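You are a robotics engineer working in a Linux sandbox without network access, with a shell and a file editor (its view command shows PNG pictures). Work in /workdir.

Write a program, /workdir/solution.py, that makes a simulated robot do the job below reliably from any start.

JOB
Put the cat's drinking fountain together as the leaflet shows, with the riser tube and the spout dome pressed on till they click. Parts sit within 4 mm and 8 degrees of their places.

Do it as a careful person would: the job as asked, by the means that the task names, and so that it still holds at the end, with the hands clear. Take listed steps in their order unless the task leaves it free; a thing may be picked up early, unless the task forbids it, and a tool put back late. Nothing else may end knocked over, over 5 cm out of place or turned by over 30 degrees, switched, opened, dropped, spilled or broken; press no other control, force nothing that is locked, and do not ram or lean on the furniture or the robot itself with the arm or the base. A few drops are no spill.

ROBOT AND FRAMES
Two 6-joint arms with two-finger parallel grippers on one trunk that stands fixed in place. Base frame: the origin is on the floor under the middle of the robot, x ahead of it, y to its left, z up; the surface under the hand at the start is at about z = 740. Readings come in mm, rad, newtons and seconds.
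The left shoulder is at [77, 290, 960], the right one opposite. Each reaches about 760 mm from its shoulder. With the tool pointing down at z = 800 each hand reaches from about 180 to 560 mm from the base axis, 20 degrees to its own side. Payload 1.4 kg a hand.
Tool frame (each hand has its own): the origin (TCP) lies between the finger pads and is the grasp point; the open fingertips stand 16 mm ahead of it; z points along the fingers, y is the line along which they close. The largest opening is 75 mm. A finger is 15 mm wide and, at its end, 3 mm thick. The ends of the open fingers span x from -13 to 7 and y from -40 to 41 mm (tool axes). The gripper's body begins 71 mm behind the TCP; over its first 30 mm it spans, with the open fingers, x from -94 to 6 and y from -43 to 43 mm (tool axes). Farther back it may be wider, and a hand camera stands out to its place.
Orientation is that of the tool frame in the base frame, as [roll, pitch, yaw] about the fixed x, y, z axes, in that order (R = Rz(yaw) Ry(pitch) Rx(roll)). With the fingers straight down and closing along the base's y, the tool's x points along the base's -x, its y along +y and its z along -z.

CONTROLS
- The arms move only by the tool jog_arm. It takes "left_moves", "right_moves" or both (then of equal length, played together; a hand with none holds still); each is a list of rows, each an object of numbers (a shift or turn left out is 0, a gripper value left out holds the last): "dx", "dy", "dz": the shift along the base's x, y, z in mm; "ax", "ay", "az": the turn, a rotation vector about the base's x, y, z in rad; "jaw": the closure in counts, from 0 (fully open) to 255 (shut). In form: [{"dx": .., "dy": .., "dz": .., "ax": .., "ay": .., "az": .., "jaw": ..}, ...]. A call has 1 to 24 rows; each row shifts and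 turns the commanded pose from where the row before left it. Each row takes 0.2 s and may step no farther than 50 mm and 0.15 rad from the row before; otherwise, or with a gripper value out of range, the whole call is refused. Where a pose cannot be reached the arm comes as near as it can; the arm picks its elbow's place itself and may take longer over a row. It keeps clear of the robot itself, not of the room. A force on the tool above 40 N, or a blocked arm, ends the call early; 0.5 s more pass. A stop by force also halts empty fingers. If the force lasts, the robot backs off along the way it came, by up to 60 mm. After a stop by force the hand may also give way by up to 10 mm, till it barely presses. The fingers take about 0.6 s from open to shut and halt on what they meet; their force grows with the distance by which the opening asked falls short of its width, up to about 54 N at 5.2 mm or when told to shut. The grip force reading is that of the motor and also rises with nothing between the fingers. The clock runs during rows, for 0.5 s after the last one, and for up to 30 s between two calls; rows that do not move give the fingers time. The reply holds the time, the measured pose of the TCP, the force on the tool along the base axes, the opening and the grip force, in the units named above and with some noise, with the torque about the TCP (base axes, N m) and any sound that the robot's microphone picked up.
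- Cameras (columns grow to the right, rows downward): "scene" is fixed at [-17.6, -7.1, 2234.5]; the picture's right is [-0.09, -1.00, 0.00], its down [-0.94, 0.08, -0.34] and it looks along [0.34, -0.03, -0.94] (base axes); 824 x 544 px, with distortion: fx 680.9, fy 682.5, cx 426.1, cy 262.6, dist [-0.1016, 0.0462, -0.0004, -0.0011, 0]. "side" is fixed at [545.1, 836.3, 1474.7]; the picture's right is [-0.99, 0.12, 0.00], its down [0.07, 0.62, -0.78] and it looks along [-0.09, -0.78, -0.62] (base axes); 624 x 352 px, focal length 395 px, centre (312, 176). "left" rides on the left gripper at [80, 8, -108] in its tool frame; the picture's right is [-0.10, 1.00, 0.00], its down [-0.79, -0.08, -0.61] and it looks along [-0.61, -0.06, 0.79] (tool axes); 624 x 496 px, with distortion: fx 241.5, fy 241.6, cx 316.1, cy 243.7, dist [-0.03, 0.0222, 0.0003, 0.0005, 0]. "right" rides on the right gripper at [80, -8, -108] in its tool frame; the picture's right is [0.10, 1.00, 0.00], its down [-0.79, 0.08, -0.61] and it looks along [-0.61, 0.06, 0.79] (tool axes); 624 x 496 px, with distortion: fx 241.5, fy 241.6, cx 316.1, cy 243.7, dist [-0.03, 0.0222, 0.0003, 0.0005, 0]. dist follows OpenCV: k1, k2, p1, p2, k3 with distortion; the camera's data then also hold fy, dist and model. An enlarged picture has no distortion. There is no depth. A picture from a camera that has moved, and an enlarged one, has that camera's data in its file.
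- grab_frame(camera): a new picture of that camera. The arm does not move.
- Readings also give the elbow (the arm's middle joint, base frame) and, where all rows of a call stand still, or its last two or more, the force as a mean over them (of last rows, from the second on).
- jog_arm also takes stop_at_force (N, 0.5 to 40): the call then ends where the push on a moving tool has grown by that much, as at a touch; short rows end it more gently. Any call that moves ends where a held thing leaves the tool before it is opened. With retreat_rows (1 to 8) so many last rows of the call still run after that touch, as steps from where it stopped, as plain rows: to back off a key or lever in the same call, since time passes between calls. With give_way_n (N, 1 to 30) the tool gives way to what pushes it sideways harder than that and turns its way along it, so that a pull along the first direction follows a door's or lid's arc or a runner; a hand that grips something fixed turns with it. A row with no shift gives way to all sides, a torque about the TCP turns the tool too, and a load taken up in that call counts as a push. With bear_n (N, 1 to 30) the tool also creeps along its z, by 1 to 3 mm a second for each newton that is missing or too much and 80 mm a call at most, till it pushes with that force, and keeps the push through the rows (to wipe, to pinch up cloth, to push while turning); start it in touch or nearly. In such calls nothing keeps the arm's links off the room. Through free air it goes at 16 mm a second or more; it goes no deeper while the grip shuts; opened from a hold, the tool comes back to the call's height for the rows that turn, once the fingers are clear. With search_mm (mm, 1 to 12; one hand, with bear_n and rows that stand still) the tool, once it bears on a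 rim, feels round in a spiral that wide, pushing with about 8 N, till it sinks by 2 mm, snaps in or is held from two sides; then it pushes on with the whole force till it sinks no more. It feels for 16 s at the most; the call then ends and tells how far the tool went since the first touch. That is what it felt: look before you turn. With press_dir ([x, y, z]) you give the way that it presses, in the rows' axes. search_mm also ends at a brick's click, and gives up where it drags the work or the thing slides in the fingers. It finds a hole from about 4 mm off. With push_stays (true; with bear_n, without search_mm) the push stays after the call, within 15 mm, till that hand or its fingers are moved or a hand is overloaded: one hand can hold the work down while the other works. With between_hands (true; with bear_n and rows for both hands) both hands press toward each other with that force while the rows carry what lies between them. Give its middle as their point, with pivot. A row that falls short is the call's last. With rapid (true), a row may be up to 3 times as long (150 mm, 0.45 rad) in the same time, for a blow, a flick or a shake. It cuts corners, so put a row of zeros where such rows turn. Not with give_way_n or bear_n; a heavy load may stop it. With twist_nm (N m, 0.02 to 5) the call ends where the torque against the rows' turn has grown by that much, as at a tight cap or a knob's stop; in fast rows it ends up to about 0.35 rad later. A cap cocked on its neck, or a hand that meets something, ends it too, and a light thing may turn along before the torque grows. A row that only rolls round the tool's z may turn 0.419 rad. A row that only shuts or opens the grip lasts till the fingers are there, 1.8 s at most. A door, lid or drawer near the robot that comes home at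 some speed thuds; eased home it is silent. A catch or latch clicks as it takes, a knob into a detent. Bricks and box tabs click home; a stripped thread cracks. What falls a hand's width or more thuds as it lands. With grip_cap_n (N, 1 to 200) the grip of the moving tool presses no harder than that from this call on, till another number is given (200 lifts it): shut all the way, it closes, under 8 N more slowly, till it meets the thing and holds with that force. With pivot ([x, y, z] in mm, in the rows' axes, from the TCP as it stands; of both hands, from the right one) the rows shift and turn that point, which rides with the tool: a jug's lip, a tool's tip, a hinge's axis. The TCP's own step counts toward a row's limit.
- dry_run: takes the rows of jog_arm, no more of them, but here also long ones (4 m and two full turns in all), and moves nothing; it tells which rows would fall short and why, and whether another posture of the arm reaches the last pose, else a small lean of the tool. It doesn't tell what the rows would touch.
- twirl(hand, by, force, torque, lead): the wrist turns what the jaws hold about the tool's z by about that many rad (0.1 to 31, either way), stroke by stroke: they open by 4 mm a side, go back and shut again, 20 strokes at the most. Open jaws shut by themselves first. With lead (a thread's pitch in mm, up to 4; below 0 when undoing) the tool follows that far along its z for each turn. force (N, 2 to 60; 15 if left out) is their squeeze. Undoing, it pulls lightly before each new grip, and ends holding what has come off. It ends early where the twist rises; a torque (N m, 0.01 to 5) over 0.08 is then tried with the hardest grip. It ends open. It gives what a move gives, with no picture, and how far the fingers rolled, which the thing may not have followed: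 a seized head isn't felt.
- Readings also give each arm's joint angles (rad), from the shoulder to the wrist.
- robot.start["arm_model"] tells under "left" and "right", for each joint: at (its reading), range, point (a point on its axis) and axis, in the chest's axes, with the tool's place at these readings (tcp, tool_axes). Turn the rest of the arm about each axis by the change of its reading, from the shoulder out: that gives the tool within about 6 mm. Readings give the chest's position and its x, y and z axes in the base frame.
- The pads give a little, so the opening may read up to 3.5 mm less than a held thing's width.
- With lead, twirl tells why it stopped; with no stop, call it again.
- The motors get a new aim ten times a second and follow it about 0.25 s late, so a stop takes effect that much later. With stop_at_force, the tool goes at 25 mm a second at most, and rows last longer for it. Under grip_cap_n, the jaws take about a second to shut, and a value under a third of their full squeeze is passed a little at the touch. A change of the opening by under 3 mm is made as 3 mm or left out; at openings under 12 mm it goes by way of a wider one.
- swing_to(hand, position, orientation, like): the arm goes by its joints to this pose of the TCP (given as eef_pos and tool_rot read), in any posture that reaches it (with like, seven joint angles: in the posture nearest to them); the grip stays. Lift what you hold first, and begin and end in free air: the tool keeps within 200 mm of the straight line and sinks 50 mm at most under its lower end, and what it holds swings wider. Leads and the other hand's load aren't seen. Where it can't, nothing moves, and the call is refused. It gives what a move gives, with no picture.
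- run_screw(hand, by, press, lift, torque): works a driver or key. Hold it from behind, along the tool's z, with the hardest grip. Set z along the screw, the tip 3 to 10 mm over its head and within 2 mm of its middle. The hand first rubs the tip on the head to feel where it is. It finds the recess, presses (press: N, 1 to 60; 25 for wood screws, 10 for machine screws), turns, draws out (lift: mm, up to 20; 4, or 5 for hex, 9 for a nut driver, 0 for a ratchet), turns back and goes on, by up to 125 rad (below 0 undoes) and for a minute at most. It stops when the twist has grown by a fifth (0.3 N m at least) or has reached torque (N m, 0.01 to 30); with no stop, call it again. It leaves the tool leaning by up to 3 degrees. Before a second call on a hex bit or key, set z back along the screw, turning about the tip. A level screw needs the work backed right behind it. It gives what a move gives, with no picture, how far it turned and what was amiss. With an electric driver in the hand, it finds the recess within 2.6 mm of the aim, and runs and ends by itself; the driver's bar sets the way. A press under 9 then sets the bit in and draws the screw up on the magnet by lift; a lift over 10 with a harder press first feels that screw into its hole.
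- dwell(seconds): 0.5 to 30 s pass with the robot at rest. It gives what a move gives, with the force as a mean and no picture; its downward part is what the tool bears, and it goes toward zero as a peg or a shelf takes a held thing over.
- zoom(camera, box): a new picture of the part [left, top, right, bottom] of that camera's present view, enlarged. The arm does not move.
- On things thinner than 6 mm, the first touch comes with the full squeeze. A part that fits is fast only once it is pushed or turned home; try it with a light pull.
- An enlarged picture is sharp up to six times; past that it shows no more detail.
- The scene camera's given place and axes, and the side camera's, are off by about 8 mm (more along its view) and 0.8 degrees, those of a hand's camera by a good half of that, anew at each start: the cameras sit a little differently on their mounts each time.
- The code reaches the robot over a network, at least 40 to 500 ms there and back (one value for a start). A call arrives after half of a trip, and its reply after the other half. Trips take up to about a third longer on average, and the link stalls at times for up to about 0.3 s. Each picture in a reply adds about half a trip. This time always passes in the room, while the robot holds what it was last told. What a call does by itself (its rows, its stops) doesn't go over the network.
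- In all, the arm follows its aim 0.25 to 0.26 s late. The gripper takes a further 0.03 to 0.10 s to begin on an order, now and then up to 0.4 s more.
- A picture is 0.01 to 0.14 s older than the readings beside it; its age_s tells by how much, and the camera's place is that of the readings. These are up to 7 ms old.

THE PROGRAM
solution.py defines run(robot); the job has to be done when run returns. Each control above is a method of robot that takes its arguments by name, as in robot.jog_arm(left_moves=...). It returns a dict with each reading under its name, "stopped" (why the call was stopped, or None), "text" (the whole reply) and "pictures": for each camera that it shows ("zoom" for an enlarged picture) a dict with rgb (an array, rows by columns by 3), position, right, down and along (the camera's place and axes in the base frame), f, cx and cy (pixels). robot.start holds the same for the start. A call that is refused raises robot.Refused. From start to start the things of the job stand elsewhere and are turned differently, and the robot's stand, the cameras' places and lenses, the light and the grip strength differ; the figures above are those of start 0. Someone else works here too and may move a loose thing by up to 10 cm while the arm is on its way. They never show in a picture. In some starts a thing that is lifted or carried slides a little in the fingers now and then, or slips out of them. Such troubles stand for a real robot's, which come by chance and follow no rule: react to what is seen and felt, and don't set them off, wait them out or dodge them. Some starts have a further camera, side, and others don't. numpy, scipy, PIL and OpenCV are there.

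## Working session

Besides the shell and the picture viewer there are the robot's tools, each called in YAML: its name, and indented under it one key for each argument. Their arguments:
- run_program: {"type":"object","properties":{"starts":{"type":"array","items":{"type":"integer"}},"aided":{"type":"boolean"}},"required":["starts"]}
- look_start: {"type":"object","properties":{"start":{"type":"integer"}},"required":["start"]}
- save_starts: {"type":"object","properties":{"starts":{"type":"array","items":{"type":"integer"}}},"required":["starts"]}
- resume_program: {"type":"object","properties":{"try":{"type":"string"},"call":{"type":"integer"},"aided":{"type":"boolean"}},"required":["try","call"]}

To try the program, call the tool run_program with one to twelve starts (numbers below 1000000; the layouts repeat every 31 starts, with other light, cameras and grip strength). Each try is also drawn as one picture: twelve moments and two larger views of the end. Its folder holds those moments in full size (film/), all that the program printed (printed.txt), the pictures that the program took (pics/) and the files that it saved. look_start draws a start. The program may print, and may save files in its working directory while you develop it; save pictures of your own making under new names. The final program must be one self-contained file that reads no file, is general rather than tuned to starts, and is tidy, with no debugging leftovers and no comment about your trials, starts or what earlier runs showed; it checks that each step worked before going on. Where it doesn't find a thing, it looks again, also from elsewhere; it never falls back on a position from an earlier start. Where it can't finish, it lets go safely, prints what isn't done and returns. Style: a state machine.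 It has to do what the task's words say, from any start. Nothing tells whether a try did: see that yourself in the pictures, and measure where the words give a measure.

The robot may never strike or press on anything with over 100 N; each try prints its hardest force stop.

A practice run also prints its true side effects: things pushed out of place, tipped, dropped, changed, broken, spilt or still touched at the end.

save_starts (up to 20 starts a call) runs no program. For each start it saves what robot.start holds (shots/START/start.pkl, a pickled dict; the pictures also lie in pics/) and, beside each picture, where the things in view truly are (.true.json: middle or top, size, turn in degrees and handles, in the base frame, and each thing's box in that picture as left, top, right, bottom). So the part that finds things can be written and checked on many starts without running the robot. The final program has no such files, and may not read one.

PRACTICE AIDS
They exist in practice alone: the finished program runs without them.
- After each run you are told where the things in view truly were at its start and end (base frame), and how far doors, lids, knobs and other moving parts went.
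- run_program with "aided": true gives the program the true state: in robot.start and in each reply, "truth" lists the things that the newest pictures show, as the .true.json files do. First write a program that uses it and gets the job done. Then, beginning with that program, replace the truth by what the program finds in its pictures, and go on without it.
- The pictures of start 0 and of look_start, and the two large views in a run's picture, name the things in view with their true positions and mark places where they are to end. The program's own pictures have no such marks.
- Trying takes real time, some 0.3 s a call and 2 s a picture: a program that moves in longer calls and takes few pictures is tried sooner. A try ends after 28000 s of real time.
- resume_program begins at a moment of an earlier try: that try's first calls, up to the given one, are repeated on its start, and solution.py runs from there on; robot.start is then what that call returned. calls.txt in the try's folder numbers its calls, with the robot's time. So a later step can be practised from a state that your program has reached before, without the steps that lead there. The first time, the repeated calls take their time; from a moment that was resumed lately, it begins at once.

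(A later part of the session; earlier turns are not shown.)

```bash
cd /workdir; cat dev/p3_parts.py dev/p5_arm.py
```

```text
# ---------------------------------------------------------------- the parts
# Each frame has its origin in the middle of the underside; +y points to the riser's side.

TABLE = 740.0
AXIS_Y = 36.0
LEAFLET_FACE = shift(0, -95.5) @ turn('x', rad(-28))
GREY, DARK, BLUE = (0, 0, 1), (-0.7, -0.3, 0), (-0.7, 0, 0.7)


def tray(half_x, half_y, radius, low, high, wall, floor, closed=True):
    return loft([(half_x, half_y, radius, low), (half_x, half_y, radius, high),
                 (half_x - wall, half_y - wall, radius - wall, high),
                 (half_x - wall, half_y - wall, radius - wall, floor)], arc=5, caps=(closed, True))


def collar(radius, low, high):
    return lathe([(radius, low), (radius, high), (8.8, high), (8.8, low)], (0, AXIS_Y))


def make_shapes():
    wall = [(2.9, 0), (1.45, 0.39), (0.39, 1.45), (0, 2.9)]
    wall += [(1.5 - 1.5 * np.cos(a), 83.5 + 1.5 * np.sin(a)) for a in np.linspace(0, np.pi, 7)] + [(3, 4)]
    tank = [loft([(85 - inset, 75 - inset, 7.8 - inset, z) for inset, z in wall], arc=5)]
    tank += [ridge(1.4, 34.7, 4, 12.2, (s * 24.2, 14.75)) for s in (-1, 1)]
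    tank += [ridge(24, 1.4, 4, 12.2, (0, y)) for y in (-18.6, 7.8, 48.1)]
    tank += [ridge(4, 2.6, 4, 53.8, (s * 79, t * 50)) for s in (-1, 1) for t in (-1, 1)]
    deck = [tray(80.5, 70.5, 5, 0, 9, 3, 3), collar(14, 3, 24)]
    deck += [ridge(37.2, 1.3, 3, 8.3, (0, -28 + s * 25.2)) for s in (-1, 1)]
    deck += [ridge(1.3, 15.1, 3, 8.3, (s * 47.2, -28)) for s in (-1, 1)]
    dome = lathe([(12.3, 0), (12.3, 16), (25, 16.01), (25, 24.8), (16, 31.5), (6, 34)], caps=(True, True), arc=9)
    board = loft([(210, 1, 0, z) for z in np.linspace(0, 300, 16)], arc=1)
    return {
        'tank': Shape(tank),
        'pump': Shape([soft_block(22, 18, 34, 1.7), lathe([(5, 34), (5, 43.6), (4, 46)], (0, 8), (False, True))],
                      [wall_mark(k * 5.05, 1.3, -18, 10, 27, 1) for k in range(-3, 4)], DARK, 2.0),
        'foam': Shape([soft_block(22, 11, 30, 1.5)], (), (0.3, 0.6, -0.7), 2.0),
        'cover': Shape([loft([(29, 38, 1.2, 0), (29, 38, 1.2, 40)])], [ring_mark(8.75, 40, (0, 21.25))],
                       (-0.7, 0.7, 0.2), 2.0),
        'riser': Shape([lathe([(5.3, 0), (8, 0), (8, 85), (5.3, 85), (5.3, 0.01)])], (), BLUE, 2.0),
        'deck': Shape(deck),
        'filter': Shape([soft_block(45, 23, 18, 1.0)],
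                        [box_mark(12.5, 17.9, 18.5, (k * 28, 0)) for k in (-1, 0, 1)], GREY, 2.0),
        'plate': Shape([tray(85, 75, 8, 6, 16, 3, 9, False), collar(16, 9, 27)],
                       [box_mark(1.5, 15, 9.2, (k * 8.75, -40)) for k in range(-4, 5)]),
        'dome': Shape([dome], [ring_mark(3.5, 34)], BLUE, 2.0),
        'stand': Shape([soft_block(65, 25, 8, 1.2), lathe([(7.6, 8), (7.6, 18)], (40, 0), (False, True))],
                       (), (-0.3, 0, 0.7)),
        'leaflet': Shape([apply(LEAFLET_FACE, board)], (), GREY, 6.0),
    }


SHAPES = make_shapes()

# The leaflet's steps, each with its part's place in the tank's frame.
PLACES = {'pump': shift(0, 28, 4), 'foam': shift(0, -5.5, 4), 'cover': shift(0, 14.75, 4),
          'riser': shift(0, AXIS_Y, 38), 'deck': shift(0, 0, 54), 'filter': shift(0, -28, 57),
          'plate': shift(0, 0, 79), 'dome': shift(0, AXIS_Y, 108)}
FIXTURES = ('stand', 'leaflet')
ROUND_PARTS = ('riser', 'dome')
# Into how many equal turns about its axis a thing looks and fits the same.
SYMMETRY = dict.fromkeys(SHAPES, 1) | {'foam': 2, 'filter': 2} | dict.fromkeys(ROUND_PARTS, 24)


def symmetry(name, rest):
    """Into how many equal turns about the upright a part that rests so looks the same."""
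    return SYMMETRY[name] if abs(rest[2, 2]) > 0.99 else 1


def resting(name, axis, degrees):
    """A part's pose when it lies so tipped on a level at height 0, with its middle over the origin."""
    tipped = turn(axis, rad(degrees))
    corners = apply(tipped, SHAPES[name].corners)
    middle = (corners.min(0) + corners.max(0)) / 2
    return shift(-middle[0], -middle[1], -corners[:, 2].min()) @ tipped


# The ways in which a thing may stand (riser and dome also on the drying stand), and lie after a fall.
RESTS = {name: [np.eye(4)] for name in SHAPES}
RESTS |= {'riser': [shift(0, 0, 6)], 'dome': [shift(0, 0, 2), resting('dome', 'y', 53)]}
SIDEWAYS = [('x', 90), ('y', 90), ('x', -90), ('y', -90)]
FALLS = {'pump': SIDEWAYS + [('x', 152)], 'cover': SIDEWAYS + [('x', 180)], 'foam': SIDEWAYS[:2],
         'riser': [('y', 90)], 'dome': [('y', 90), ('y', 180)]}
FALLS = {name: [resting(name, *way) for way in FALLS.get(name, ())] for name in SHAPES}
# Foam and riser are the same either way up: the pose that turns them over.
FLIPS = {'foam': shift(0, 0, 30) @ turn('y', np.pi), 'riser': shift(0, 0, 85) @ turn('y', np.pi)}

# ---------------------------------------------------------------- the hand
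# Cross-sections of a finger in the tool's frame: z, x from, x to, y from, y to.
FINGER = np.array([(-62, -92, 7.7, 2.5, 24), (-54, -80, 7.7, 2.2, 22.6), (-40, -56, 7, 1.4, 17.8),
                   (-20, -37.2, 7.4, 1.1, 8.3), (0, -19.3, 5.2, 0, 5.4), (10, -11.2, 6, 0, 3.3),
                   (16, -5.6, 5, 0, 2.6)])
TIP = 16.0
WIDEST = 75.0


def finger_solids(opening, fat=0.0):
    solids = []
    for side in (1, -1):
        loops = []
        for z, x0, x1, y0, y1 in FINGER:
            x0, x1, y0, y1 = x0 - fat, x1 + fat, y0 + opening / 2 - fat, y1 + opening / 2 + fat
            loop = np.array([(x1, y0, z), (x1, y1, z), (x0, y1 - 0.1 * (y1 - y0), z), (x0, y0, z)])
            loops.append(((loop + (0, 0, fat)) * (1, side, 1))[::side])
        solids.append(skin([np.tile(loops[0].mean(0), (4, 1)), *loops, np.tile(loops[-1].mean(0), (4, 1))]))
    return solids


HAND_BODY = loft([(53, 70, 0, -100), (53, 70, 0, -57)], (-43, 0), 1)
HAND_WRIST = loft([(45, 45, 0, -250), (45, 45, 0, -100)], (-44, 0), 1)
HAND_CAMERA = loft([(55, 24, 0, -145), (55, 24, 0, -100)], (58, 0), 1)
LINK = loft([(45, 42, 0, -50), (45, 42, 0, 290)], arc=1)
TRUNK = loft([(140, 400, 0, 850), (140, 400, 0, 930)], arc=1)


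def hand_faces(opening):
    return np.concatenate([*finger_solids(opening, 0.9), HAND_BODY, HAND_WRIST, HAND_CAMERA])

# ---------------------------------------------------------------- the arms

UPPER, FORE, FORE_BEND, WRIST = 264.0, np.hypot(60, 245), np.arctan2(60, 245), 74.0
WRIST_TO_TCP = np.array([44.0, 0.0, 166.3])
JOINT_LOW = np.array([-2.0, -1.53, FORE_BEND + 0.12, -1.53, -1.53, -2.055])
JOINT_HIGH = np.array([2.0, 2.05, 3.05, 1.53, 1.53, 2.055])
BACKLASH = np.array([0.0028, 0.0007, 0, 0, 0.0008, 0.0006])
JOINT_PLAY = np.array([0.0052, 0.015, 0.01, 0.011, 0.009, 0.0068]) + BACKLASH
JOINT_PACE = np.array([0.07, 0.07, 0.08, 0.08, 0.1, 0.12])
JOINT_STIFFNESS = np.array([70.0, 70.0, 70.0, 14.0, 14.0, 12.0]) * 1000


def forward(root, q):
    fore, hand = q[1] + q[2] - FORE_BEND, q[1] + q[2] + q[3]
    out = 20 + UPPER * np.sin(q[1]) + FORE * np.sin(fore) + WRIST * np.sin(hand)
    up = UPPER * np.cos(q[1]) + FORE * np.cos(fore) + WRIST * np.cos(hand)
    return (flat(*root, q[0]) @ shift(out, 0, up) @ turn('y', hand) @ turn('x', q[4]) @ turn('z', q[5])
            @ shift(*WRIST_TO_TCP))


def inverse(root, poses):
    """Joint angles for any array of tool poses; an arm that falls short is given as straight."""
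    axes = poses[..., :3, :3]
    wrist = poses[..., :3, 3] - axes @ WRIST_TO_TCP - root
    swing = np.arctan2(wrist[..., 1], wrist[..., 0])
    c, s = np.cos(swing)[..., None], np.sin(swing)[..., None]
    ahead, aside = c * axes[..., 0, :] + s * axes[..., 1, :], c * axes[..., 1, :] - s * axes[..., 0, :]
    hand = np.arctan2(ahead[..., 2], axes[..., 2, 2]) % (2 * np.pi)
    out = np.hypot(wrist[..., 0], wrist[..., 1]) - 20 - WRIST * np.sin(hand)
    up = wrist[..., 2] - WRIST * np.cos(hand)
    bend = np.arccos(np.clip((out ** 2 + up ** 2 - UPPER ** 2 - FORE ** 2) / (2 * UPPER * FORE), -1, 1))
    upper = np.arctan2(out, up) - np.arctan2(FORE * np.sin(bend), UPPER + FORE * np.cos(bend))
    return np.stack([swing, upper, bend + FORE_BEND, hand - upper - bend - FORE_BEND,
                     -np.arcsin(np.clip(aside[..., 2], -1, 1)), np.arctan2(aside[..., 0], aside[..., 1])], -1)


def joint_room(q):
    """How far (rad) the nearest joint is from its end; a nearly straight elbow counts as one."""
    return np.minimum(np.minimum(q - JOINT_LOW, JOINT_HIGH - q).min(-1), (q[..., 2] - FORE_BEND - 0.3) / 2)


def pointing(yaw, tilt=0.0):
    """The tool pointing down with its body toward yaw, the fingers swung that way by tilt."""
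    return turn('z', yaw) @ turn('y', np.pi - tilt)


class Arm:
    """One arm. Poses given to it and by it are true ones: each joint's reading is put right by a
    lasting offset and a passing drift, both of which the hand's camera has shown. Commands make up
    for the play that friction and backlash give each joint."""

    def __init__(self, robot, side):
        self.robot, self.side = robot, side
        self.sign = 1 if side == 'left' else -1
        self.root = np.array(robot.start['arm_model'][side]['point'][0], float) * (1, 1, 0)
        self.root += robot.start['chest position']
        self.offset, self.drift, self.sag, self.travel = np.zeros(6), np.zeros(6), np.zeros(6), 0.0
        self.q, self.snapped, self.aim_is_sure = None, False, True
        self.width, self.load = 0.0, (0.0, np.zeros(3))
        self.note(robot.start)
        self.aim = self.read
        self.mount = inv(self.read) @ camera_pose(robot.start['pictures'][side])

    def note(self, reply):
        read = shift(*reply[self.side + '_eef_pos'])
        read[:3, :3] = Rotation.from_euler('xyz', reply[self.side + '_tool_rot']).as_matrix()
        self.set_reading(read)
        self.opening = reply[self.side + '_opening']
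        self.force = np.array(reply[self.side + '_wrist_force'])
        self.is_shut = reply[self.side + '_finger_force'] > 10
        self.reply = reply
        self.snapped |= any(sound in reply.get('text', '') for sound in ('snap', 'click'))

    def set_reading(self, read):
        q = inverse(self.root, read)
        if self.q is not None:
            q = np.clip(self.q, q - BACKLASH, q + BACKLASH)
            self.travel += np.abs(q - self.q).max()
        self.read, self.q = read, q

    def true_pose(self, q):
        return forward(self.root, q + self.offset + self.drift)

    @property
    def pose(self):
        return self.true_pose(self.q)

    def faces(self):
        """Triangles that roughly cover the arm."""
        upper = flat(*self.root, self.q[0]) @ shift(20) @ turn('y', self.q[1])
        fore = upper @ shift(0, 0, UPPER) @ turn('y', self.q[2] - FORE_BEND)
        return np.concatenate([apply(upper, LINK), apply(fore, LINK), apply(self.pose, hand_faces(self.opening))])

    def joints(self, poses):
        """The joint readings at which the tool truly stands at these poses."""
        return inverse(self.root, poses) - self.offset - self.drift

    def send(self, aims, jaw=None, rest=0, **options):
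        """Commands these poses, a row or more each. Returns why the arm stopped early, if it did."""
        rows, last = [], self.aim
        for aim in aims:
            step = between(last, aim)
            count = int(max(norm(step[:3]) / 48, norm(step[3:]) / 0.145)) + 1
            rows += [dict(zip(('dx', 'dy', 'dz', 'ax', 'ay', 'az'), (step / count).tolist()))] * count
            last = aim
        rows += [{'dx': 0.0}] * max(rest, not rows)
        if jaw is not None:
            rows[0] = dict(rows[0], jaw=int(round(np.clip(255 * (1 - jaw / WIDEST), 0, 255))))
        for first in range(0, len(rows), 24):
            self.note(self.robot.jog_arm(**{self.side + '_moves': rows[first:first + 24]}, **options))
            if self.reply['stopped']:
                self.aim, self.aim_is_sure = self.read, False
                return self.reply['stopped']
        self.aim = last
        return None

    def command(self, path, **options):
        """Commands these joint angles, with the lead that the sag and the load call for."""
        path = [np.clip(q + self.bias(q), JOINT_LOW - 0.004, JOINT_HIGH + 0.004) for q in path]
        return self.send([forward(self.root, q) for q in path], **options)

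    def bias(self, q):
        weight, point = self.load
        return self.sag + (self.lead_for((0, 0, weight), point, q) if weight else 0)

    def renew_aim(self):
        """After a stop the commanded pose is known only roughly: this sets it anew, in free air."""
        aim = forward(self.root, self.q + self.bias(self.q))
        try:
            self.note(self.robot.swing_to(hand=self.side, position=aim[:3, 3].tolist(),
                                          orientation=Rotation.from_matrix(aim[:3, :3]).as_euler('xyz').tolist(),
                                          like=list(self.reply[self.side + '_joint angles'])))
        except self.robot.Refused:
            return
        self.aim, self.aim_is_sure = aim, not self.reply['stopped']

    def follow(self, path, free=True, **options):
        """Moves through joint readings, one a row. In free air it learns how far the joints sag."""
        commands, last, way, before = [], self.q, np.zeros(6), self.q
        for q in path:
            moving = np.abs(q - last) > 0.002
            self.q = np.where(moving & ((q - last) * way < 0), last, self.q)
            way = np.where(moving, np.sign(q - last), way)
            last = np.where(moving, q, last)
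            commands.append(q + way * JOINT_PLAY)
        stopped = self.command(commands, **options)
        if free and not stopped and self.aim_is_sure:
            lag = inverse(self.root, self.aim) - self.q - way * JOINT_PLAY - self.bias(self.q)
            if np.abs(lag).max() > 0.09:
                self.aim, self.aim_is_sure = self.read, False
                return 'the arm fell short'
            self.sag += 0.4 * (np.abs(self.q - before) > 0.012) * np.clip(lag, -0.02, 0.02)
        return stopped

    def line(self, target, pace, start=None):
        """Joint readings along the straight way to a true pose, gently begun and ended."""
        start = self.pose if start is None else start
        step = between(start, target)
        count = int(max(norm(step[:3]) / pace, norm(step[3:]) / (0.004 * pace)) * 1.25) + 1
        return self.joints(np.array([nudge(start, step * k) for k in eased(count)]))

    def move(self, target, pace=12.0, **options):
        return self.follow(self.line(target, pace), **options)

    def reach(self, target, pace, point=(0, 0, 0)):
        """Moves to a pose, and again while a point of the tool has come to rest too far from its place."""
        for _ in range(3):
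            stopped = self.move(target, pace)
            if stopped or norm(self.miss(target, point)[:3]) < 1.6:
                break
        return stopped

    def relax(self, **options):
        """Takes all push off the joints, so that the hand stays where it is."""
        return self.command([self.q], **options)

    def slopes(self, point, q):
        """How the tool shifts at one of its points, and how it turns, with each joint."""
        poses = np.array([self.true_pose(q + step) for step in np.eye(7, 6) * 1e-5]) @ shift(*point)
        rates = (poses[:6] - poses[6]) / 1e-5
        spins = rates[:, :3, :3] @ poses[6, :3, :3].T
        return np.c_[rates[:, :3, 3], spins[:, (2, 0, 1), (1, 2, 0)]].T

    def miss(self, target, point=(0, 0, 0)):
        return between(self.pose @ shift(*point), target @ shift(*point))

    def lead_for(self, force, point, q):
        """How far the commands must lead the joints for that force (N) at a point of the tool."""
        return self.slopes(point, q)[:3].T @ force / JOINT_STIFFNESS

    def trace(self, stops, pace):
        """Goes through several poses, on a way where it may meet something."""
        lines = [self.line(stop, pace, start) for start, stop in zip([self.pose, *stops], stops)]
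        return self.follow(np.concatenate(lines), free=False)

    def wriggle(self, target, radius, angle):
        """Bears down toward a pose while it circles and turns to and fro about the upright, ever wider."""
        steps = [np.array([radius * np.cos(0.8 * k), radius * np.sin(0.8 * k), 0, 0, 0, angle * np.sin(0.55 * k)])
                 * (k + 4) / 26 for k in range(23)]
        return self.follow(self.joints(np.array([nudge(target, step) for step in steps] + [target])), free=False)

    def press(self, point):
        """Presses straight down with a point of the tool, ever harder, till something snaps or the
        command leads by as much as the robot allows."""
        for force in range(4, 33, 2):
            lead = self.lead_for((0, 0, -force), point, self.q)
            if lead[1] > 0.175 or self.command([self.q + lead], rest=2) or self.snapped:
                break
        return self.command([self.q + lead * k for k in (0.6, 0.3, 0.1)])


def eased(count):
    """Fractions of a way, one a row, that start and end slowly."""
    speed = np.minimum(np.minimum(np.arange(1, count + 1), np.arange(count, 0, -1)), 2.5)
    return np.cumsum(speed) / speed.sum()
```

```bash
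cd /workdir; cat dev/p7_plan.py
```

```text
# ---------------------------------------------------------------- room for the hand

MARGINS = np.array([0, 1, 2, 3, 5, 8, 12, 20])


class Relief:
    """A height map of things (shape, pose) that stand on a floor, grown by several margins."""

    def __init__(self, members, floor=TABLE, low=(0, -800), size=(1100, 1600)):
        self.floor, self.low = floor, np.array(low)
        heights = np.zeros(size, np.uint8)
        faces = np.concatenate([np.zeros((0, 3, 3))] + [apply(pose, shape.faces) for shape, pose in members])
        faces = faces[np.cross(faces[:, 1] - faces[:, 0], faces[:, 2] - faces[:, 0])[:, 2] > 0.01]
        tops = np.clip(faces[..., 2].max(1) - floor, 0, 255).round()
        for k in np.argsort(tops):
            corners = ((faces[k, :, 1::-1] - self.low[::-1]) * 16).round().astype(np.int32)
            cv2.fillConvexPoly(heights, corners, tops[k], shift=4)
        layers = [heights]
        for grow in np.diff(MARGINS):
            layers.append(cv2.dilate(layers[-1], cv2.getStructuringElement(cv2.MORPH_ELLIPSE, (2 * grow + 1,) * 2)))
        self.layers = np.stack(layers, -1)

    def cells(self, points):
        index = np.clip((points[..., :2] - self.low + 0.5).astype(int), 0, np.array(self.layers.shape[:2]) - 1)
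        return self.layers[index[..., 0], index[..., 1]]

    def is_bare(self, points):
        """Whether nothing stands within the widest margin of sets of points (..., n, 3)."""
        return (self.cells(points)[..., -1] == 0).all(-1)

    def needed_lift(self, points, margin):
        """How far sets of points (..., n, 3) must rise to be clear by that margin."""
        heights = self.cells(points)[..., np.searchsorted(MARGINS, margin)]
        return (heights + self.floor + margin - points[..., 2]).max(-1)

    def clearance(self, points):
        """The widest of the margins that sets of points (..., n, 3) keep; -1 if they touch."""
        room = points[..., 2:] - self.floor
        clear = (self.cells(points) + MARGINS * 0.7 <= room).all(-2)
        return np.r_[-1, MARGINS][clear.sum(-1)]


def hand_points(opening, shut=None):
    """Points on those sides of the hand that may meet something, in the tool's frame, with the
    fingertips' way as they close to shut."""
    gaps = np.linspace(opening if shut is None else shut, opening, 3, endpoint=False)
    points = [(x, side * (gap / 2 + 1.5), TIP) for x in (-5.6, 5) for side in (1, -1) for gap in gaps]
    for z in (16, 12, 8, 3, -2, -8, -14, -20, -27, -34, -41, -48, -55, -62):
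        x0, x1, y0, y1 = (np.interp(z, FINGER[:, 0], FINGER[:, k]) for k in range(1, 5))
        for x in np.linspace(min(x0, np.interp(z, (-46, -8, 16), (-96, -28, 0))), x1, 4 if z > -10 else 7):
            points += [(x, side * (opening / 2 + y), z) for side in (1, -1) for y in (y0, y1)]
    points += [(x, y, -60) for x in np.linspace(-98, 8, 12) for y in np.linspace(-46, 46, 9)]
    points += [(x, y, z) for x in (-98, 8) for y in (-46, 0, 46) for z in (-80, -100)]
    points += [(x, y, -114) for x in range(0, 80, 10) for y in (-12, 12)]
    for middle, radius in (((89, 0, -120), 22), ((-44, 0, -166), 50), ((-44, 0, -215), 45)):
        points += list(middle + radius * np.vstack([np.eye(3), -np.eye(3)]))
    return np.array(points, float)


def carried(poses, points):
    """Sets of points (..., n, 3) put into the room by poses (..., 4, 4)."""
    return points @ np.swapaxes(poses[..., :3, :3], -1, -2) + poses[..., None, :3, 3]


def underside(corners, step=9.0):
    """Points that cover the footprint of a body with these corners, at height 0."""
    low, high = corners.min(0), corners.max(0)
    x, y = (np.linspace(low[k], high[k], int((high[k] - low[k]) / step) + 2) for k in range(2))
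    return np.array([(a, b, 0.0) for a in x for b in y])


def bulk(shape):
    """Points that cover a shape, whichever way up it is."""
    return np.concatenate([underside(shape.corners), shape.points[::len(shape.points) // 120 + 1]])


# ---------------------------------------------------------------- grips

TILTS = (-15, 0, 12, 24, 36, 48)


def grip_pose(middle, yaw, offset, tilt):
    """The tool's pose with its pads at middle; a tilted finger reaches no deeper than an upright one."""
    deeper = 8 * np.cos(tilt) + max(7 * np.sin(tilt), -3.6 * np.sin(tilt)) - 8
    return flat(*middle, yaw) @ shift(offset, 0, deeper) @ pointing(0, tilt) @ shift(2, 0, -8)


def grips(*holds):
    """Ways to hold a part: the tool's pose in the part's frame, the width held, and a cost."""
    return [(grip_pose(middle, rad(yaw), offset, rad(tilt)), width, abs(offset) / 25 + ((tilt - 8) / 30) ** 2)
            for middle, yaws, width, offsets in holds for yaw in yaws for offset in offsets for tilt in TILTS]


def all_round(middle, yaws, width, depth=5.0, tilts=range(-180, 180, 5)):
    """Grips from all sides of one closing line, with the fingertips depth past it."""
    return [(flat(*middle, rad(yaw)) @ pointing(0, rad(tilt)) @ shift(0.5, 0, depth - TIP), width, 1.0)
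            for yaw in yaws for tilt in tilts]


def by_rim(half_x, half_y, z):
    """Grips on a tray's thin wall."""
    return grips(*[((0, y, z), (0, 180), 3, (-55, 0)) for y in (-half_y, half_y)],
                 *[((x, 0, z), (90, 270), 3, (-45, 0)) for x in (-half_x, half_x)])


ROUND = range(0, 360, 15)
GRIPS = {
    'tank': grips(*[((0, y, 72), (0, 180), 3, (0,)) for y in (-73.5, 73.5)],
                  *[((x, 0, 72), (90, 270), 3, (0,)) for x in (-83.5, 83.5)]),
    'pump': grips(((0, 0, 22), (90, 270), 44, (0, -6)), ((0, 0, 22), (0, 180), 36, (0, -10))),
    'foam': grips(((0, 0, 20), (90,), 44, (0, -4)), ((0, 0, 20), (0,), 22, (0,))),
    'cover': grips(((0, 0, 27), (90, 270), 58, (0, -12, -24))),
    'riser': grips(((0, 0, 68), (0,), 16, (0,))),
    'deck': grips(((0, AXIS_Y, 14.5), ROUND, 28, (0,))),
    'filter': grips(((0, 0, 16), (0,), 46, (0, -12, -28))),
    'plate': grips(((0, AXIS_Y, 20), ROUND, 32, (0,))),
    'dome': grips(((0, 0, 20.5), (0,), 50, (0,))),
}
# Grips that serve only to bring a part nearer, or to set it upright after a fall.
SPARE_GRIPS = {
    'deck': by_rim(79, 69, 12), 'plate': by_rim(83.5, 73.5, 18),
    'pump': all_round((0, 0, 19), (90, 270), 44) + all_round((0, 0, 19), (0, 180), 36),
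    'foam': all_round((0, 5, 21), (90, 270), 44) + all_round((0, 0, 21), (0,), 22),
    'cover': all_round((0, 0, 22), (90, 270), 58),
    'riser': all_round((0, 0, 55), (0,), 16, 4.0, range(-125, 130, 5)),
    'dome': all_round((0, 0, 20.5), (0,), 50, 7.0),
}
# The share of its width that a soft part keeps in the grip.
SQUASH = {'foam': 0.55}
# A block may be taken askew by these angles: the closing fingers square it.
TWISTS = dict.fromkeys(('pump', 'foam', 'filter'), rad([0, -9, 9, -18, 18])) | {'cover': rad([0, -7, 7])}

# ---------------------------------------------------------------- entries

# A part enters its opening on a slant: one corner dips in first, set aside to where it is free, and
# is then drawn against the opening's side while the part is levelled. An entry gives the opening's
# height over the part's place and its half size, the mm aside, the slant's degrees and the corners.
Entry = collections.namedtuple('Entry', 'height half aside slant corners')
BOX = np.array([(1, -1), (-1, -1), (1, 1), (-1, 1)])
RING = np.array([(np.cos(a), np.sin(a)) for a in rad([270, 90, 0, 180, 45, 225, 135, 315])])
ENTRIES = {'pump': Entry(8.2, (22, 18), -4, 8, BOX), 'foam': Entry(8.2, (11, 11), -3.5, 16, RING[:1]),
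           'cover': Entry(8.2, (26.5, 35.5), 3.3, 5, BOX[:2]), 'riser': Entry(12, (5, 5), 2.5, 12, RING),
           'deck': Entry(69, (8.5, 8.5), 3.5, 12, RING), 'filter': Entry(5.3, (45, 23), -4, 5, BOX),
           'plate': Entry(44, (8.5, 8.5), 3.5, 12, RING), 'dome': Entry(15, (8.5, 8.5), 3.5, 12, RING)}
# Before their entries foam and cover pass the pump's top, level and shifted along y by so many mm.
PUMP_TOP, PAST_PUMP = 34, {'foam': -3, 'cover': 0}
# A tray that is threaded on the riser meets the tank's rim at this height over its place.
RIMS = {'deck': 31, 'plate': 6}


def enclosed(name):
    """A part and what it shields from the hand as it goes in."""
    return [name, 'pump', 'foam'] if name == 'cover' else [name]


def hover(name):
    """How high over its place a part is brought before it is lowered."""
    return max(ENTRIES[name].height + 25, 100 - PLACES[name][2, 3])


def guide(name):
    """The point of a part that has to be right at its opening."""
    return (0, AXIS_Y, 0) if name in RIMS else (0, 0, 0)


def slanted(name, corner, share, aside, above):
    """A part's pose, seen from its place, on a share of its slant: that corner is lowest, so far
    above the opening, and set aside by so many times the entry's measure."""
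    entry = ENTRIES[name]
    down = corner / entry.half / norm(corner / entry.half)
    pivot = shift(*corner * entry.half) @ shift(*guide(name))
    step = np.r_[corner * entry.aside * aside, entry.height + above,
                 np.cross((0, 0, 1), (*down, 0)) * rad(entry.slant) * share]
    return nudge(pivot, step) @ inv(pivot)


# ---------------------------------------------------------------- planning

LEG_COST = 4.0
OPEN_TO_TAKE, OPEN_TO_LEAVE = 20.0, 9.0


def reach_cost(arm, tools, lift=60):
    """What it costs an arm to work at tool poses and up to lift above them; infinite where it can't."""
    room = np.min([joint_room(arm.joints(shift(0, 0, up) @ tools)) for up in {0, lift}], 0)
    return np.where(room > 0.07, 2.5 * np.maximum(1 - room / 0.3, 0) ** 2, np.inf)


def crowding(clearance):
    return np.where(clearance >= 2, np.maximum(3 / np.maximum(clearance, 1) - 0.3, 0), np.inf)


def tank_relief(names):
    """The tank with these parts in their places, in its own frame."""
    members = [(SHAPES['tank'], np.eye(4))] + [(SHAPES[name], PLACES[name]) for name in names]
    return Relief(members, 0, (-250, -250), (500, 500))


class Room:
    """The free space as it is known, without some things and what is in them."""

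    def __init__(self, world, without=()):
        self.world = world
        names = [name for name in world.things() if name not in without and world.parent[name] not in without]
        self.relief = Relief([(SHAPES[name], world.pose(name)) for name in names])
        self.left, self.right = max(world.table[:, 1].max(), 420) + 30, min(world.table[:, 1].min(), -420) - 30

    def clearance(self, points):
        x, y, z = np.moveaxis(points, -1, 0)
        trunk = ((x < 178) & (z < 880)) | ((x < 140) & (z < 960))
        shoulders = (np.hypot(x - 77, np.abs(y) - 290) < 85) & (z < 1015)
        return np.where((trunk | shoulders).any(-1), -1, self.relief.clearance(points))

    def astray(self, points):
        """A cost for going sideways past all known things, where a wall may stand."""
        beyond = np.maximum(points[..., 1].max(-1) - self.left, self.right - points[..., 1].min(-1))
        return (np.maximum(beyond, 0) / 25) ** 2

    def cost(self, points):
        return crowding(self.clearance(points)) + self.astray(points)

    def spots(self, name, rest=np.eye(4)):
        """Poses at which a part would rest free on the table."""
        yaws = np.arange(0, 2 * np.pi / symmetry(name, rest) - 0.01, rad(15))
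        poses = np.array([flat(x, y, TABLE, yaw) for x in range(250, 640, 25) for y in range(-400, 401, 25)
                          for yaw in yaws])
        planes, corners = ConvexHull(self.world.table).equations, apply(rest, SHAPES[name].corners)
        outline = carried(poses, underside(corners, 999))
        poses = poses[(outline[..., :2] @ planes[:, :2].T + planes[:, 2] < 0).all((1, 2))]
        return poses[self.relief.is_bare(carried(poses, underside(corners, 15)))] @ rest

    def way(self, arm, target, points):
        """Joint readings, a row each, of a clear way to a pose; None if there is none."""
        best, goal = (np.inf, None), arm.joints(target)
        if joint_room(goal) < -0.02:
            return None
        low = min(arm.pose[2, 3], target[2, 3])
        for pull, rise in itertools.product((0, 60, 140), (0, 40, 80, 120, 170, 230)):
            stops = [arm.q, raised(arm, arm.pose, low + rise, pull), raised(arm, target, low + rise, pull), goal]
            if any(q is None for q in stops):
                continue
            path = np.concatenate([a + np.outer(eased(int(np.abs((b - a) / JOINT_PACE).max()) + 2), b - a)
                                   for a, b in zip(stops, stops[1:]) if np.abs(b - a).max() > 1e-3] or [[goal]])
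            swept = carried(np.array([arm.true_pose(q) for q in path]), points)
            clear = self.clearance(swept)
            ends = np.minimum(norm(swept - swept[0]).max(-1), norm(swept - swept[-1]).max(-1))
            wanted = np.minimum(20, min(clear[0], clear[-1]) + ends / 4)
            cost = 0.02 * len(path) + np.maximum(wanted - clear, 0).max() + self.astray(swept).max()
            if cost < best[0] and not ((clear < 0) & (ends > 30)).any():
                best = cost, path
        return best[1]


def raised(arm, pose, level, pull):
    """The joints for a pose lifted to a level and drawn toward the shoulder by pull, or as needed."""
    inward = arm.root[:2] - pose[:2, 3]
    poses = [shift(*inward / norm(inward) * way, max(level - pose[2, 3], 0)) @ pose
             for way in range(pull, pull + 150, 10) if way == 0 or norm(inward) - way > 220]
    return next((q for q in map(arm.joints, poses) if joint_room(q) > 0.0), None)


Leg = collections.namedtuple('Leg', 'side take grip width target final')


class Planner:
    """Finds how to bring a part to a goal: at once, or with stops on the table to change the grip
    or the hand. Costs are kept by pose, arm, turn of the part's symmetry and grip. A thorough
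    planner also uses the spare grips, and lays the part down in any way."""

    def __init__(self, world, name, without=(), thorough=False):
        self.world, self.name, self.room = world, name, Room(world, (name, *without))
        self.holder = world.parent[name] if world.parent[name] in SIDES else None
        spare = SPARE_GRIPS.get(name, []) * thorough
        own = [(inv(world.local[name]), world.arms[self.holder].width, 0)] if self.holder else []
        self.grips, self.widths, self.costs = (np.array(column) for column in zip(*spare, *GRIPS[name], *own))
        self.is_spare = np.arange(len(self.grips)) < len(spare)
        count = SYMMETRY[name]
        self.turns = np.array([turn('z', 2 * np.pi * k / count) for k in range(count)])
        self.tools = self.turns[:, None] @ self.grips
        self.rests = [np.eye(4)] + (RESTS[name][1:] + FALLS[name]) * thorough
        if lean_of(world.pose(name)) < rad(20):
            self.guises = [(turn('z', twist), 15 * twist ** 2) for twist in TWISTS.get(name, [0])]
        else:
            self.guises = [(np.eye(4), 0)] + ([(FLIPS[name], 0)] if name in FLIPS else [])

    def hands(self, spare):
        squash = SQUASH.get(self.name, 1)
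        points = {width: hand_points(min(width + spare, WIDEST), width * squash) for width in set(self.widths)}
        return np.array([points[width] for width in self.widths])

    def rough(self, poses, wanted=True, lift=60):
        """Costs of reach alone."""
        wanted = np.broadcast_to(wanted, self.tools.shape[:2])
        costs = np.full((len(poses), 2, *wanted.shape), np.inf)
        for k, arm in enumerate(self.world.arms.values()):
            costs[:, k, wanted] = reach_cost(arm, poses[:, None] @ self.tools[wanted], lift)
        return costs

    def exact(self, pose, spare=OPEN_TO_TAKE):
        """Costs of the grip, of reach, of crowding and of what has gone wrong there before."""
        tools = pose @ self.tools
        costs = self.costs / 2 + self.rough(pose[None])[0] + self.room.cost(carried(tools, self.hands(spare)))
        for side, failed in self.world.failures:
            off = inv(failed) @ tools
            alike = (norm(off[..., :3, 3]) < 30) & (np.trace(off[..., :3, :3], 0, -2, -1) > 1 + 2 * np.cos(rad(22)))
            costs[SIDES.index(side)] += 3 * alike
        return costs

    def taking(self):
        """The poses as which the part may be taken, askew or turned over, and their costs."""
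        poses = np.array([self.world.pose(self.name) @ guise for guise, _ in self.guises])
        return poses, np.array([self.exact(pose) + cost for pose, (_, cost) in zip(poses, self.guises)])

    def stops(self, most, wanted=True):
        """Some free poses on the table, and their costs as far as the reach and the table tell."""
        poses, costs, bare = [], [], Relief([], 0, size=(1, 1))
        for rest in self.rests:
            lying = self.costs / 2 + crowding(bare.clearance(carried(rest @ self.tools, self.hands(OPEN_TO_TAKE))))
            poses.append(thinned(self.room.spots(self.name, rest), most))
            costs.append(self.rough(poses[-1], wanted & np.isfinite(lying)) + lying)
        return np.concatenate(poses), np.concatenate(costs)

    def view_cost(self):
        """A cost for a poor view of the part as it goes in. The tank's wall may hide the part, and a
        tray hides the tank unless the camera is on the collar's side."""
        if self.name in ('deck', 'plate'):
            aside = np.abs(np.arctan2(self.tools[..., 1, 1], self.tools[..., 0, 1]))
            return np.where(aside < rad(62), 2.0 * aside ** 2, np.inf)
        points, shares = apply(PLACES[self.name], SHAPES[self.name].points[::5]), np.ones(self.tools.shape[:2])
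        for spin, grip in itertools.product(range(len(self.turns)), np.flatnonzero(~self.is_spare)):
            eye = (PLACES[self.name] @ self.tools[spin, grip] @ self.world.local['left camera'])[:3, 3]
            shares[spin, grip] = hidden(SHAPES['tank'].faces, eye, points, 8).mean()
        return 5.0 * shares ** 2

    def fitting(self, tanks):
        """Costs of putting the part into tanks at these poses: in its place, and on its best slant."""
        name, order = self.name, list(PLACES)
        relief = tank_relief([other for other in order[:order.index(name)] if other not in enclosed(name)])
        seated = crowding(relief.clearance(carried(PLACES[name] @ self.tools, self.hands(OPEN_TO_LEAVE))))
        seated += self.view_cost() + np.where(self.is_spare, np.inf, 0)
        wanted, entering = np.isfinite(seated), []
        for corner in ENTRIES[name].corners[:4]:
            slant = PLACES[name] @ slanted(name, corner, 1, 1, -4)
            entering.append(crowding(relief.clearance(carried(slant @ self.tools, self.hands(0))))
                            + self.rough(tanks @ slant, wanted, 0))
        return seated + self.rough(tanks @ PLACES[name], wanted, hover(name)) + np.min(entering, 0)

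    def goal_costs(self, goal):
        costs = self.exact(goal, OPEN_TO_LEAVE)
        return costs if self.name == 'tank' else costs + self.fitting(self.world.pose('tank')[None])[0]

    def nearest_spot(self):
        """The free pose on the table at which the held part can be set down soonest; None if none."""
        spots, costs = self.stops(1500, np.arange(len(self.grips)) == len(self.grips) - 1)
        costs = costs[:, SIDES.index(self.holder), :, -1] + 3 * (1 - spots[:, 2, 2:3])
        costs += norm(spots[:, :2, 3] - self.world.pose(self.name)[:2, 3])[:, None] / 100
        for k, spin in zip(*np.unravel_index(np.argsort(costs, None)[:200], costs.shape)):
            if np.isfinite(costs[k, spin] + self.exact(spots[k])[SIDES.index(self.holder), spin, -1]):
                return spots[k] @ self.turns[spin]
        return None

    def route(self, goal):
        """The first leg of the best route; None if there is no route."""
        takes = self.taking()[1]
        if self.holder:
            takes[:] = np.inf
            takes[0, SIDES.index(self.holder), 0, -1] = 0
        poses = np.array([self.world.pose(self.name), goal])
        costs = np.array([takes.min(0), self.goal_costs(goal)])
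        if costs.min(2).sum(0).min() > LEG_COST + 1:
            poses, costs = (np.concatenate(pair) for pair in zip((poses, costs), self.stops(700)))
        checked, least = {0, 1}, costs.min(2)
        while True:
            legs = cheapest(least)
            unchecked = {node for node, _, _ in legs} - checked
            if not unchecked:
                break
            for node in unchecked:
                costs[node] = self.exact(poses[node])
                least[node] = costs[node].min(1)
            checked |= unchecked
        if not legs:
            return None
        node, arm, grip = legs[0]
        first, last = (costs[k, arm, :, grip].argmin() for k in (0, node))
        (guise, _), held = self.guises[takes[:, arm, first, grip].argmin()], self.tools[first, grip]
        target = poses[node] @ self.turns[last] @ inv(self.turns[first])
        return Leg(SIDES[arm], guise @ held, held, self.widths[grip], target, node == 1)


def lookout(world, point, distance):
    """An arm and a pose, above all parts, from which its camera sees a point past the fingers."""
    best, room, hand = (np.inf, None, None), Room(world), hand_points(WIDEST)
    for arm in world.arms.values():
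        sight = arm.mount[:3, 3] + distance * np.array([-np.sin(rad(16)), 0, np.cos(rad(16))])
        toward = np.arctan2(point[1] - arm.root[1], point[0] - arm.root[0])
        for swing, tilt in itertools.product(rad(range(-60, 61, 20)), rad(range(-12, 61, 12))):
            pose = shift(*point) @ pointing(toward + swing, tilt) @ shift(*-sight)
            pose[2, 3] = max(pose[2, 3], TABLE + 165)
            cost = reach_cost(arm, pose) + room.cost(apply(pose, hand)) + swing ** 2 + 3 * tilt ** 2
            cost += norm(pose[:3, 3] - arm.pose[:3, 3]) / 400
            if cost < best[0] and (pose[0, 3] < 500 or 'leaflet' in world.local):
                best = cost, arm, pose
    return best[1:]


def thinned(poses, most):
    return poses[np.random.default_rng(0).permutation(len(poses))[:most]]


def cheapest(costs):
    """Legs (pose, arm, grip) from pose 0 to pose 1, given each pose's cost with each arm and grip."""
    to_go = np.full(len(costs), np.inf)
    to_go[1] = 0
    stages = [to_go]
    for _ in range(2):
        held = (costs + to_go[:, None, None]).min(0)
        to_go = np.minimum(to_go, (costs + held).min((1, 2)) + LEG_COST)
        to_go[0] = np.inf
        stages.append(to_go)
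    legs, node = [], 0
    for to_go in stages[::-1]:
        total = costs[node] + costs + to_go[:, None, None]
        if node != 1 and np.isfinite(total.min()):
            legs.append(np.unravel_index(total.argmin(), total.shape))
            node = legs[-1][0]
    return legs


def trip_cost(take, fit):
    """The likely cost of bringing a part in, from the costs (..., arm, grip) at its two ends."""
    same_hand = (take.min(-1) + fit.min(-1)).min(-1) + LEG_COST + 1
    other_hand = np.minimum(take.min((-2, -1)), 40) + np.minimum(fit.min((-2, -1)), 40) + 2.5 * LEG_COST
    return np.minimum(np.minimum((take + fit).min((-2, -1)), same_hand), other_hand)


def best_tank_pose(world, names):
    """Where the tank should stand so that these parts go in most easily; None if it does already."""
    mover, tank = Planner(world, 'tank'), tank_relief(['riser'])
    poses = np.concatenate([[world.pose('tank')], thinned(mover.room.spots('tank'), 1200)])
    take = mover.exact(poses[0])
    moving = np.minimum((take + mover.rough(poses)).min((1, 2, 3)), take.min() + LEG_COST + 2) + LEG_COST
    moving[0] = 0
    parts, bound = [], moving.copy()
    for k, name in enumerate(names):
        planner = Planner(world, name, ('tank', *names[:k]))
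        (starts, take), fit = planner.taking(), planner.fitting(poses).min(2) + planner.costs / 2
        usable = np.isfinite(take).any(1)
        hands = carried(starts[:, None, None] @ planner.tools, planner.hands(OPEN_TO_TAKE))[usable]
        parts.append((take, usable, hands, fit))
        bound += trip_cost(take.min((0, 2)), fit)
    best = (np.inf, 0)
    for k in [0, *np.argsort(bound)[:150]]:
        if bound[k] < best[0]:
            total = moving[k]
            for take, usable, hands, fit in parts:
                hindrance = np.zeros(usable.shape)
                hindrance[usable] = crowding(tank.clearance(apply(inv(poses[k]), hands)))
                total += trip_cost((take + hindrance[:, None]).min((0, 2)), fit[k])
            best = min(best, (total, k))
    return poses[best[1]] if best[1] else None
```

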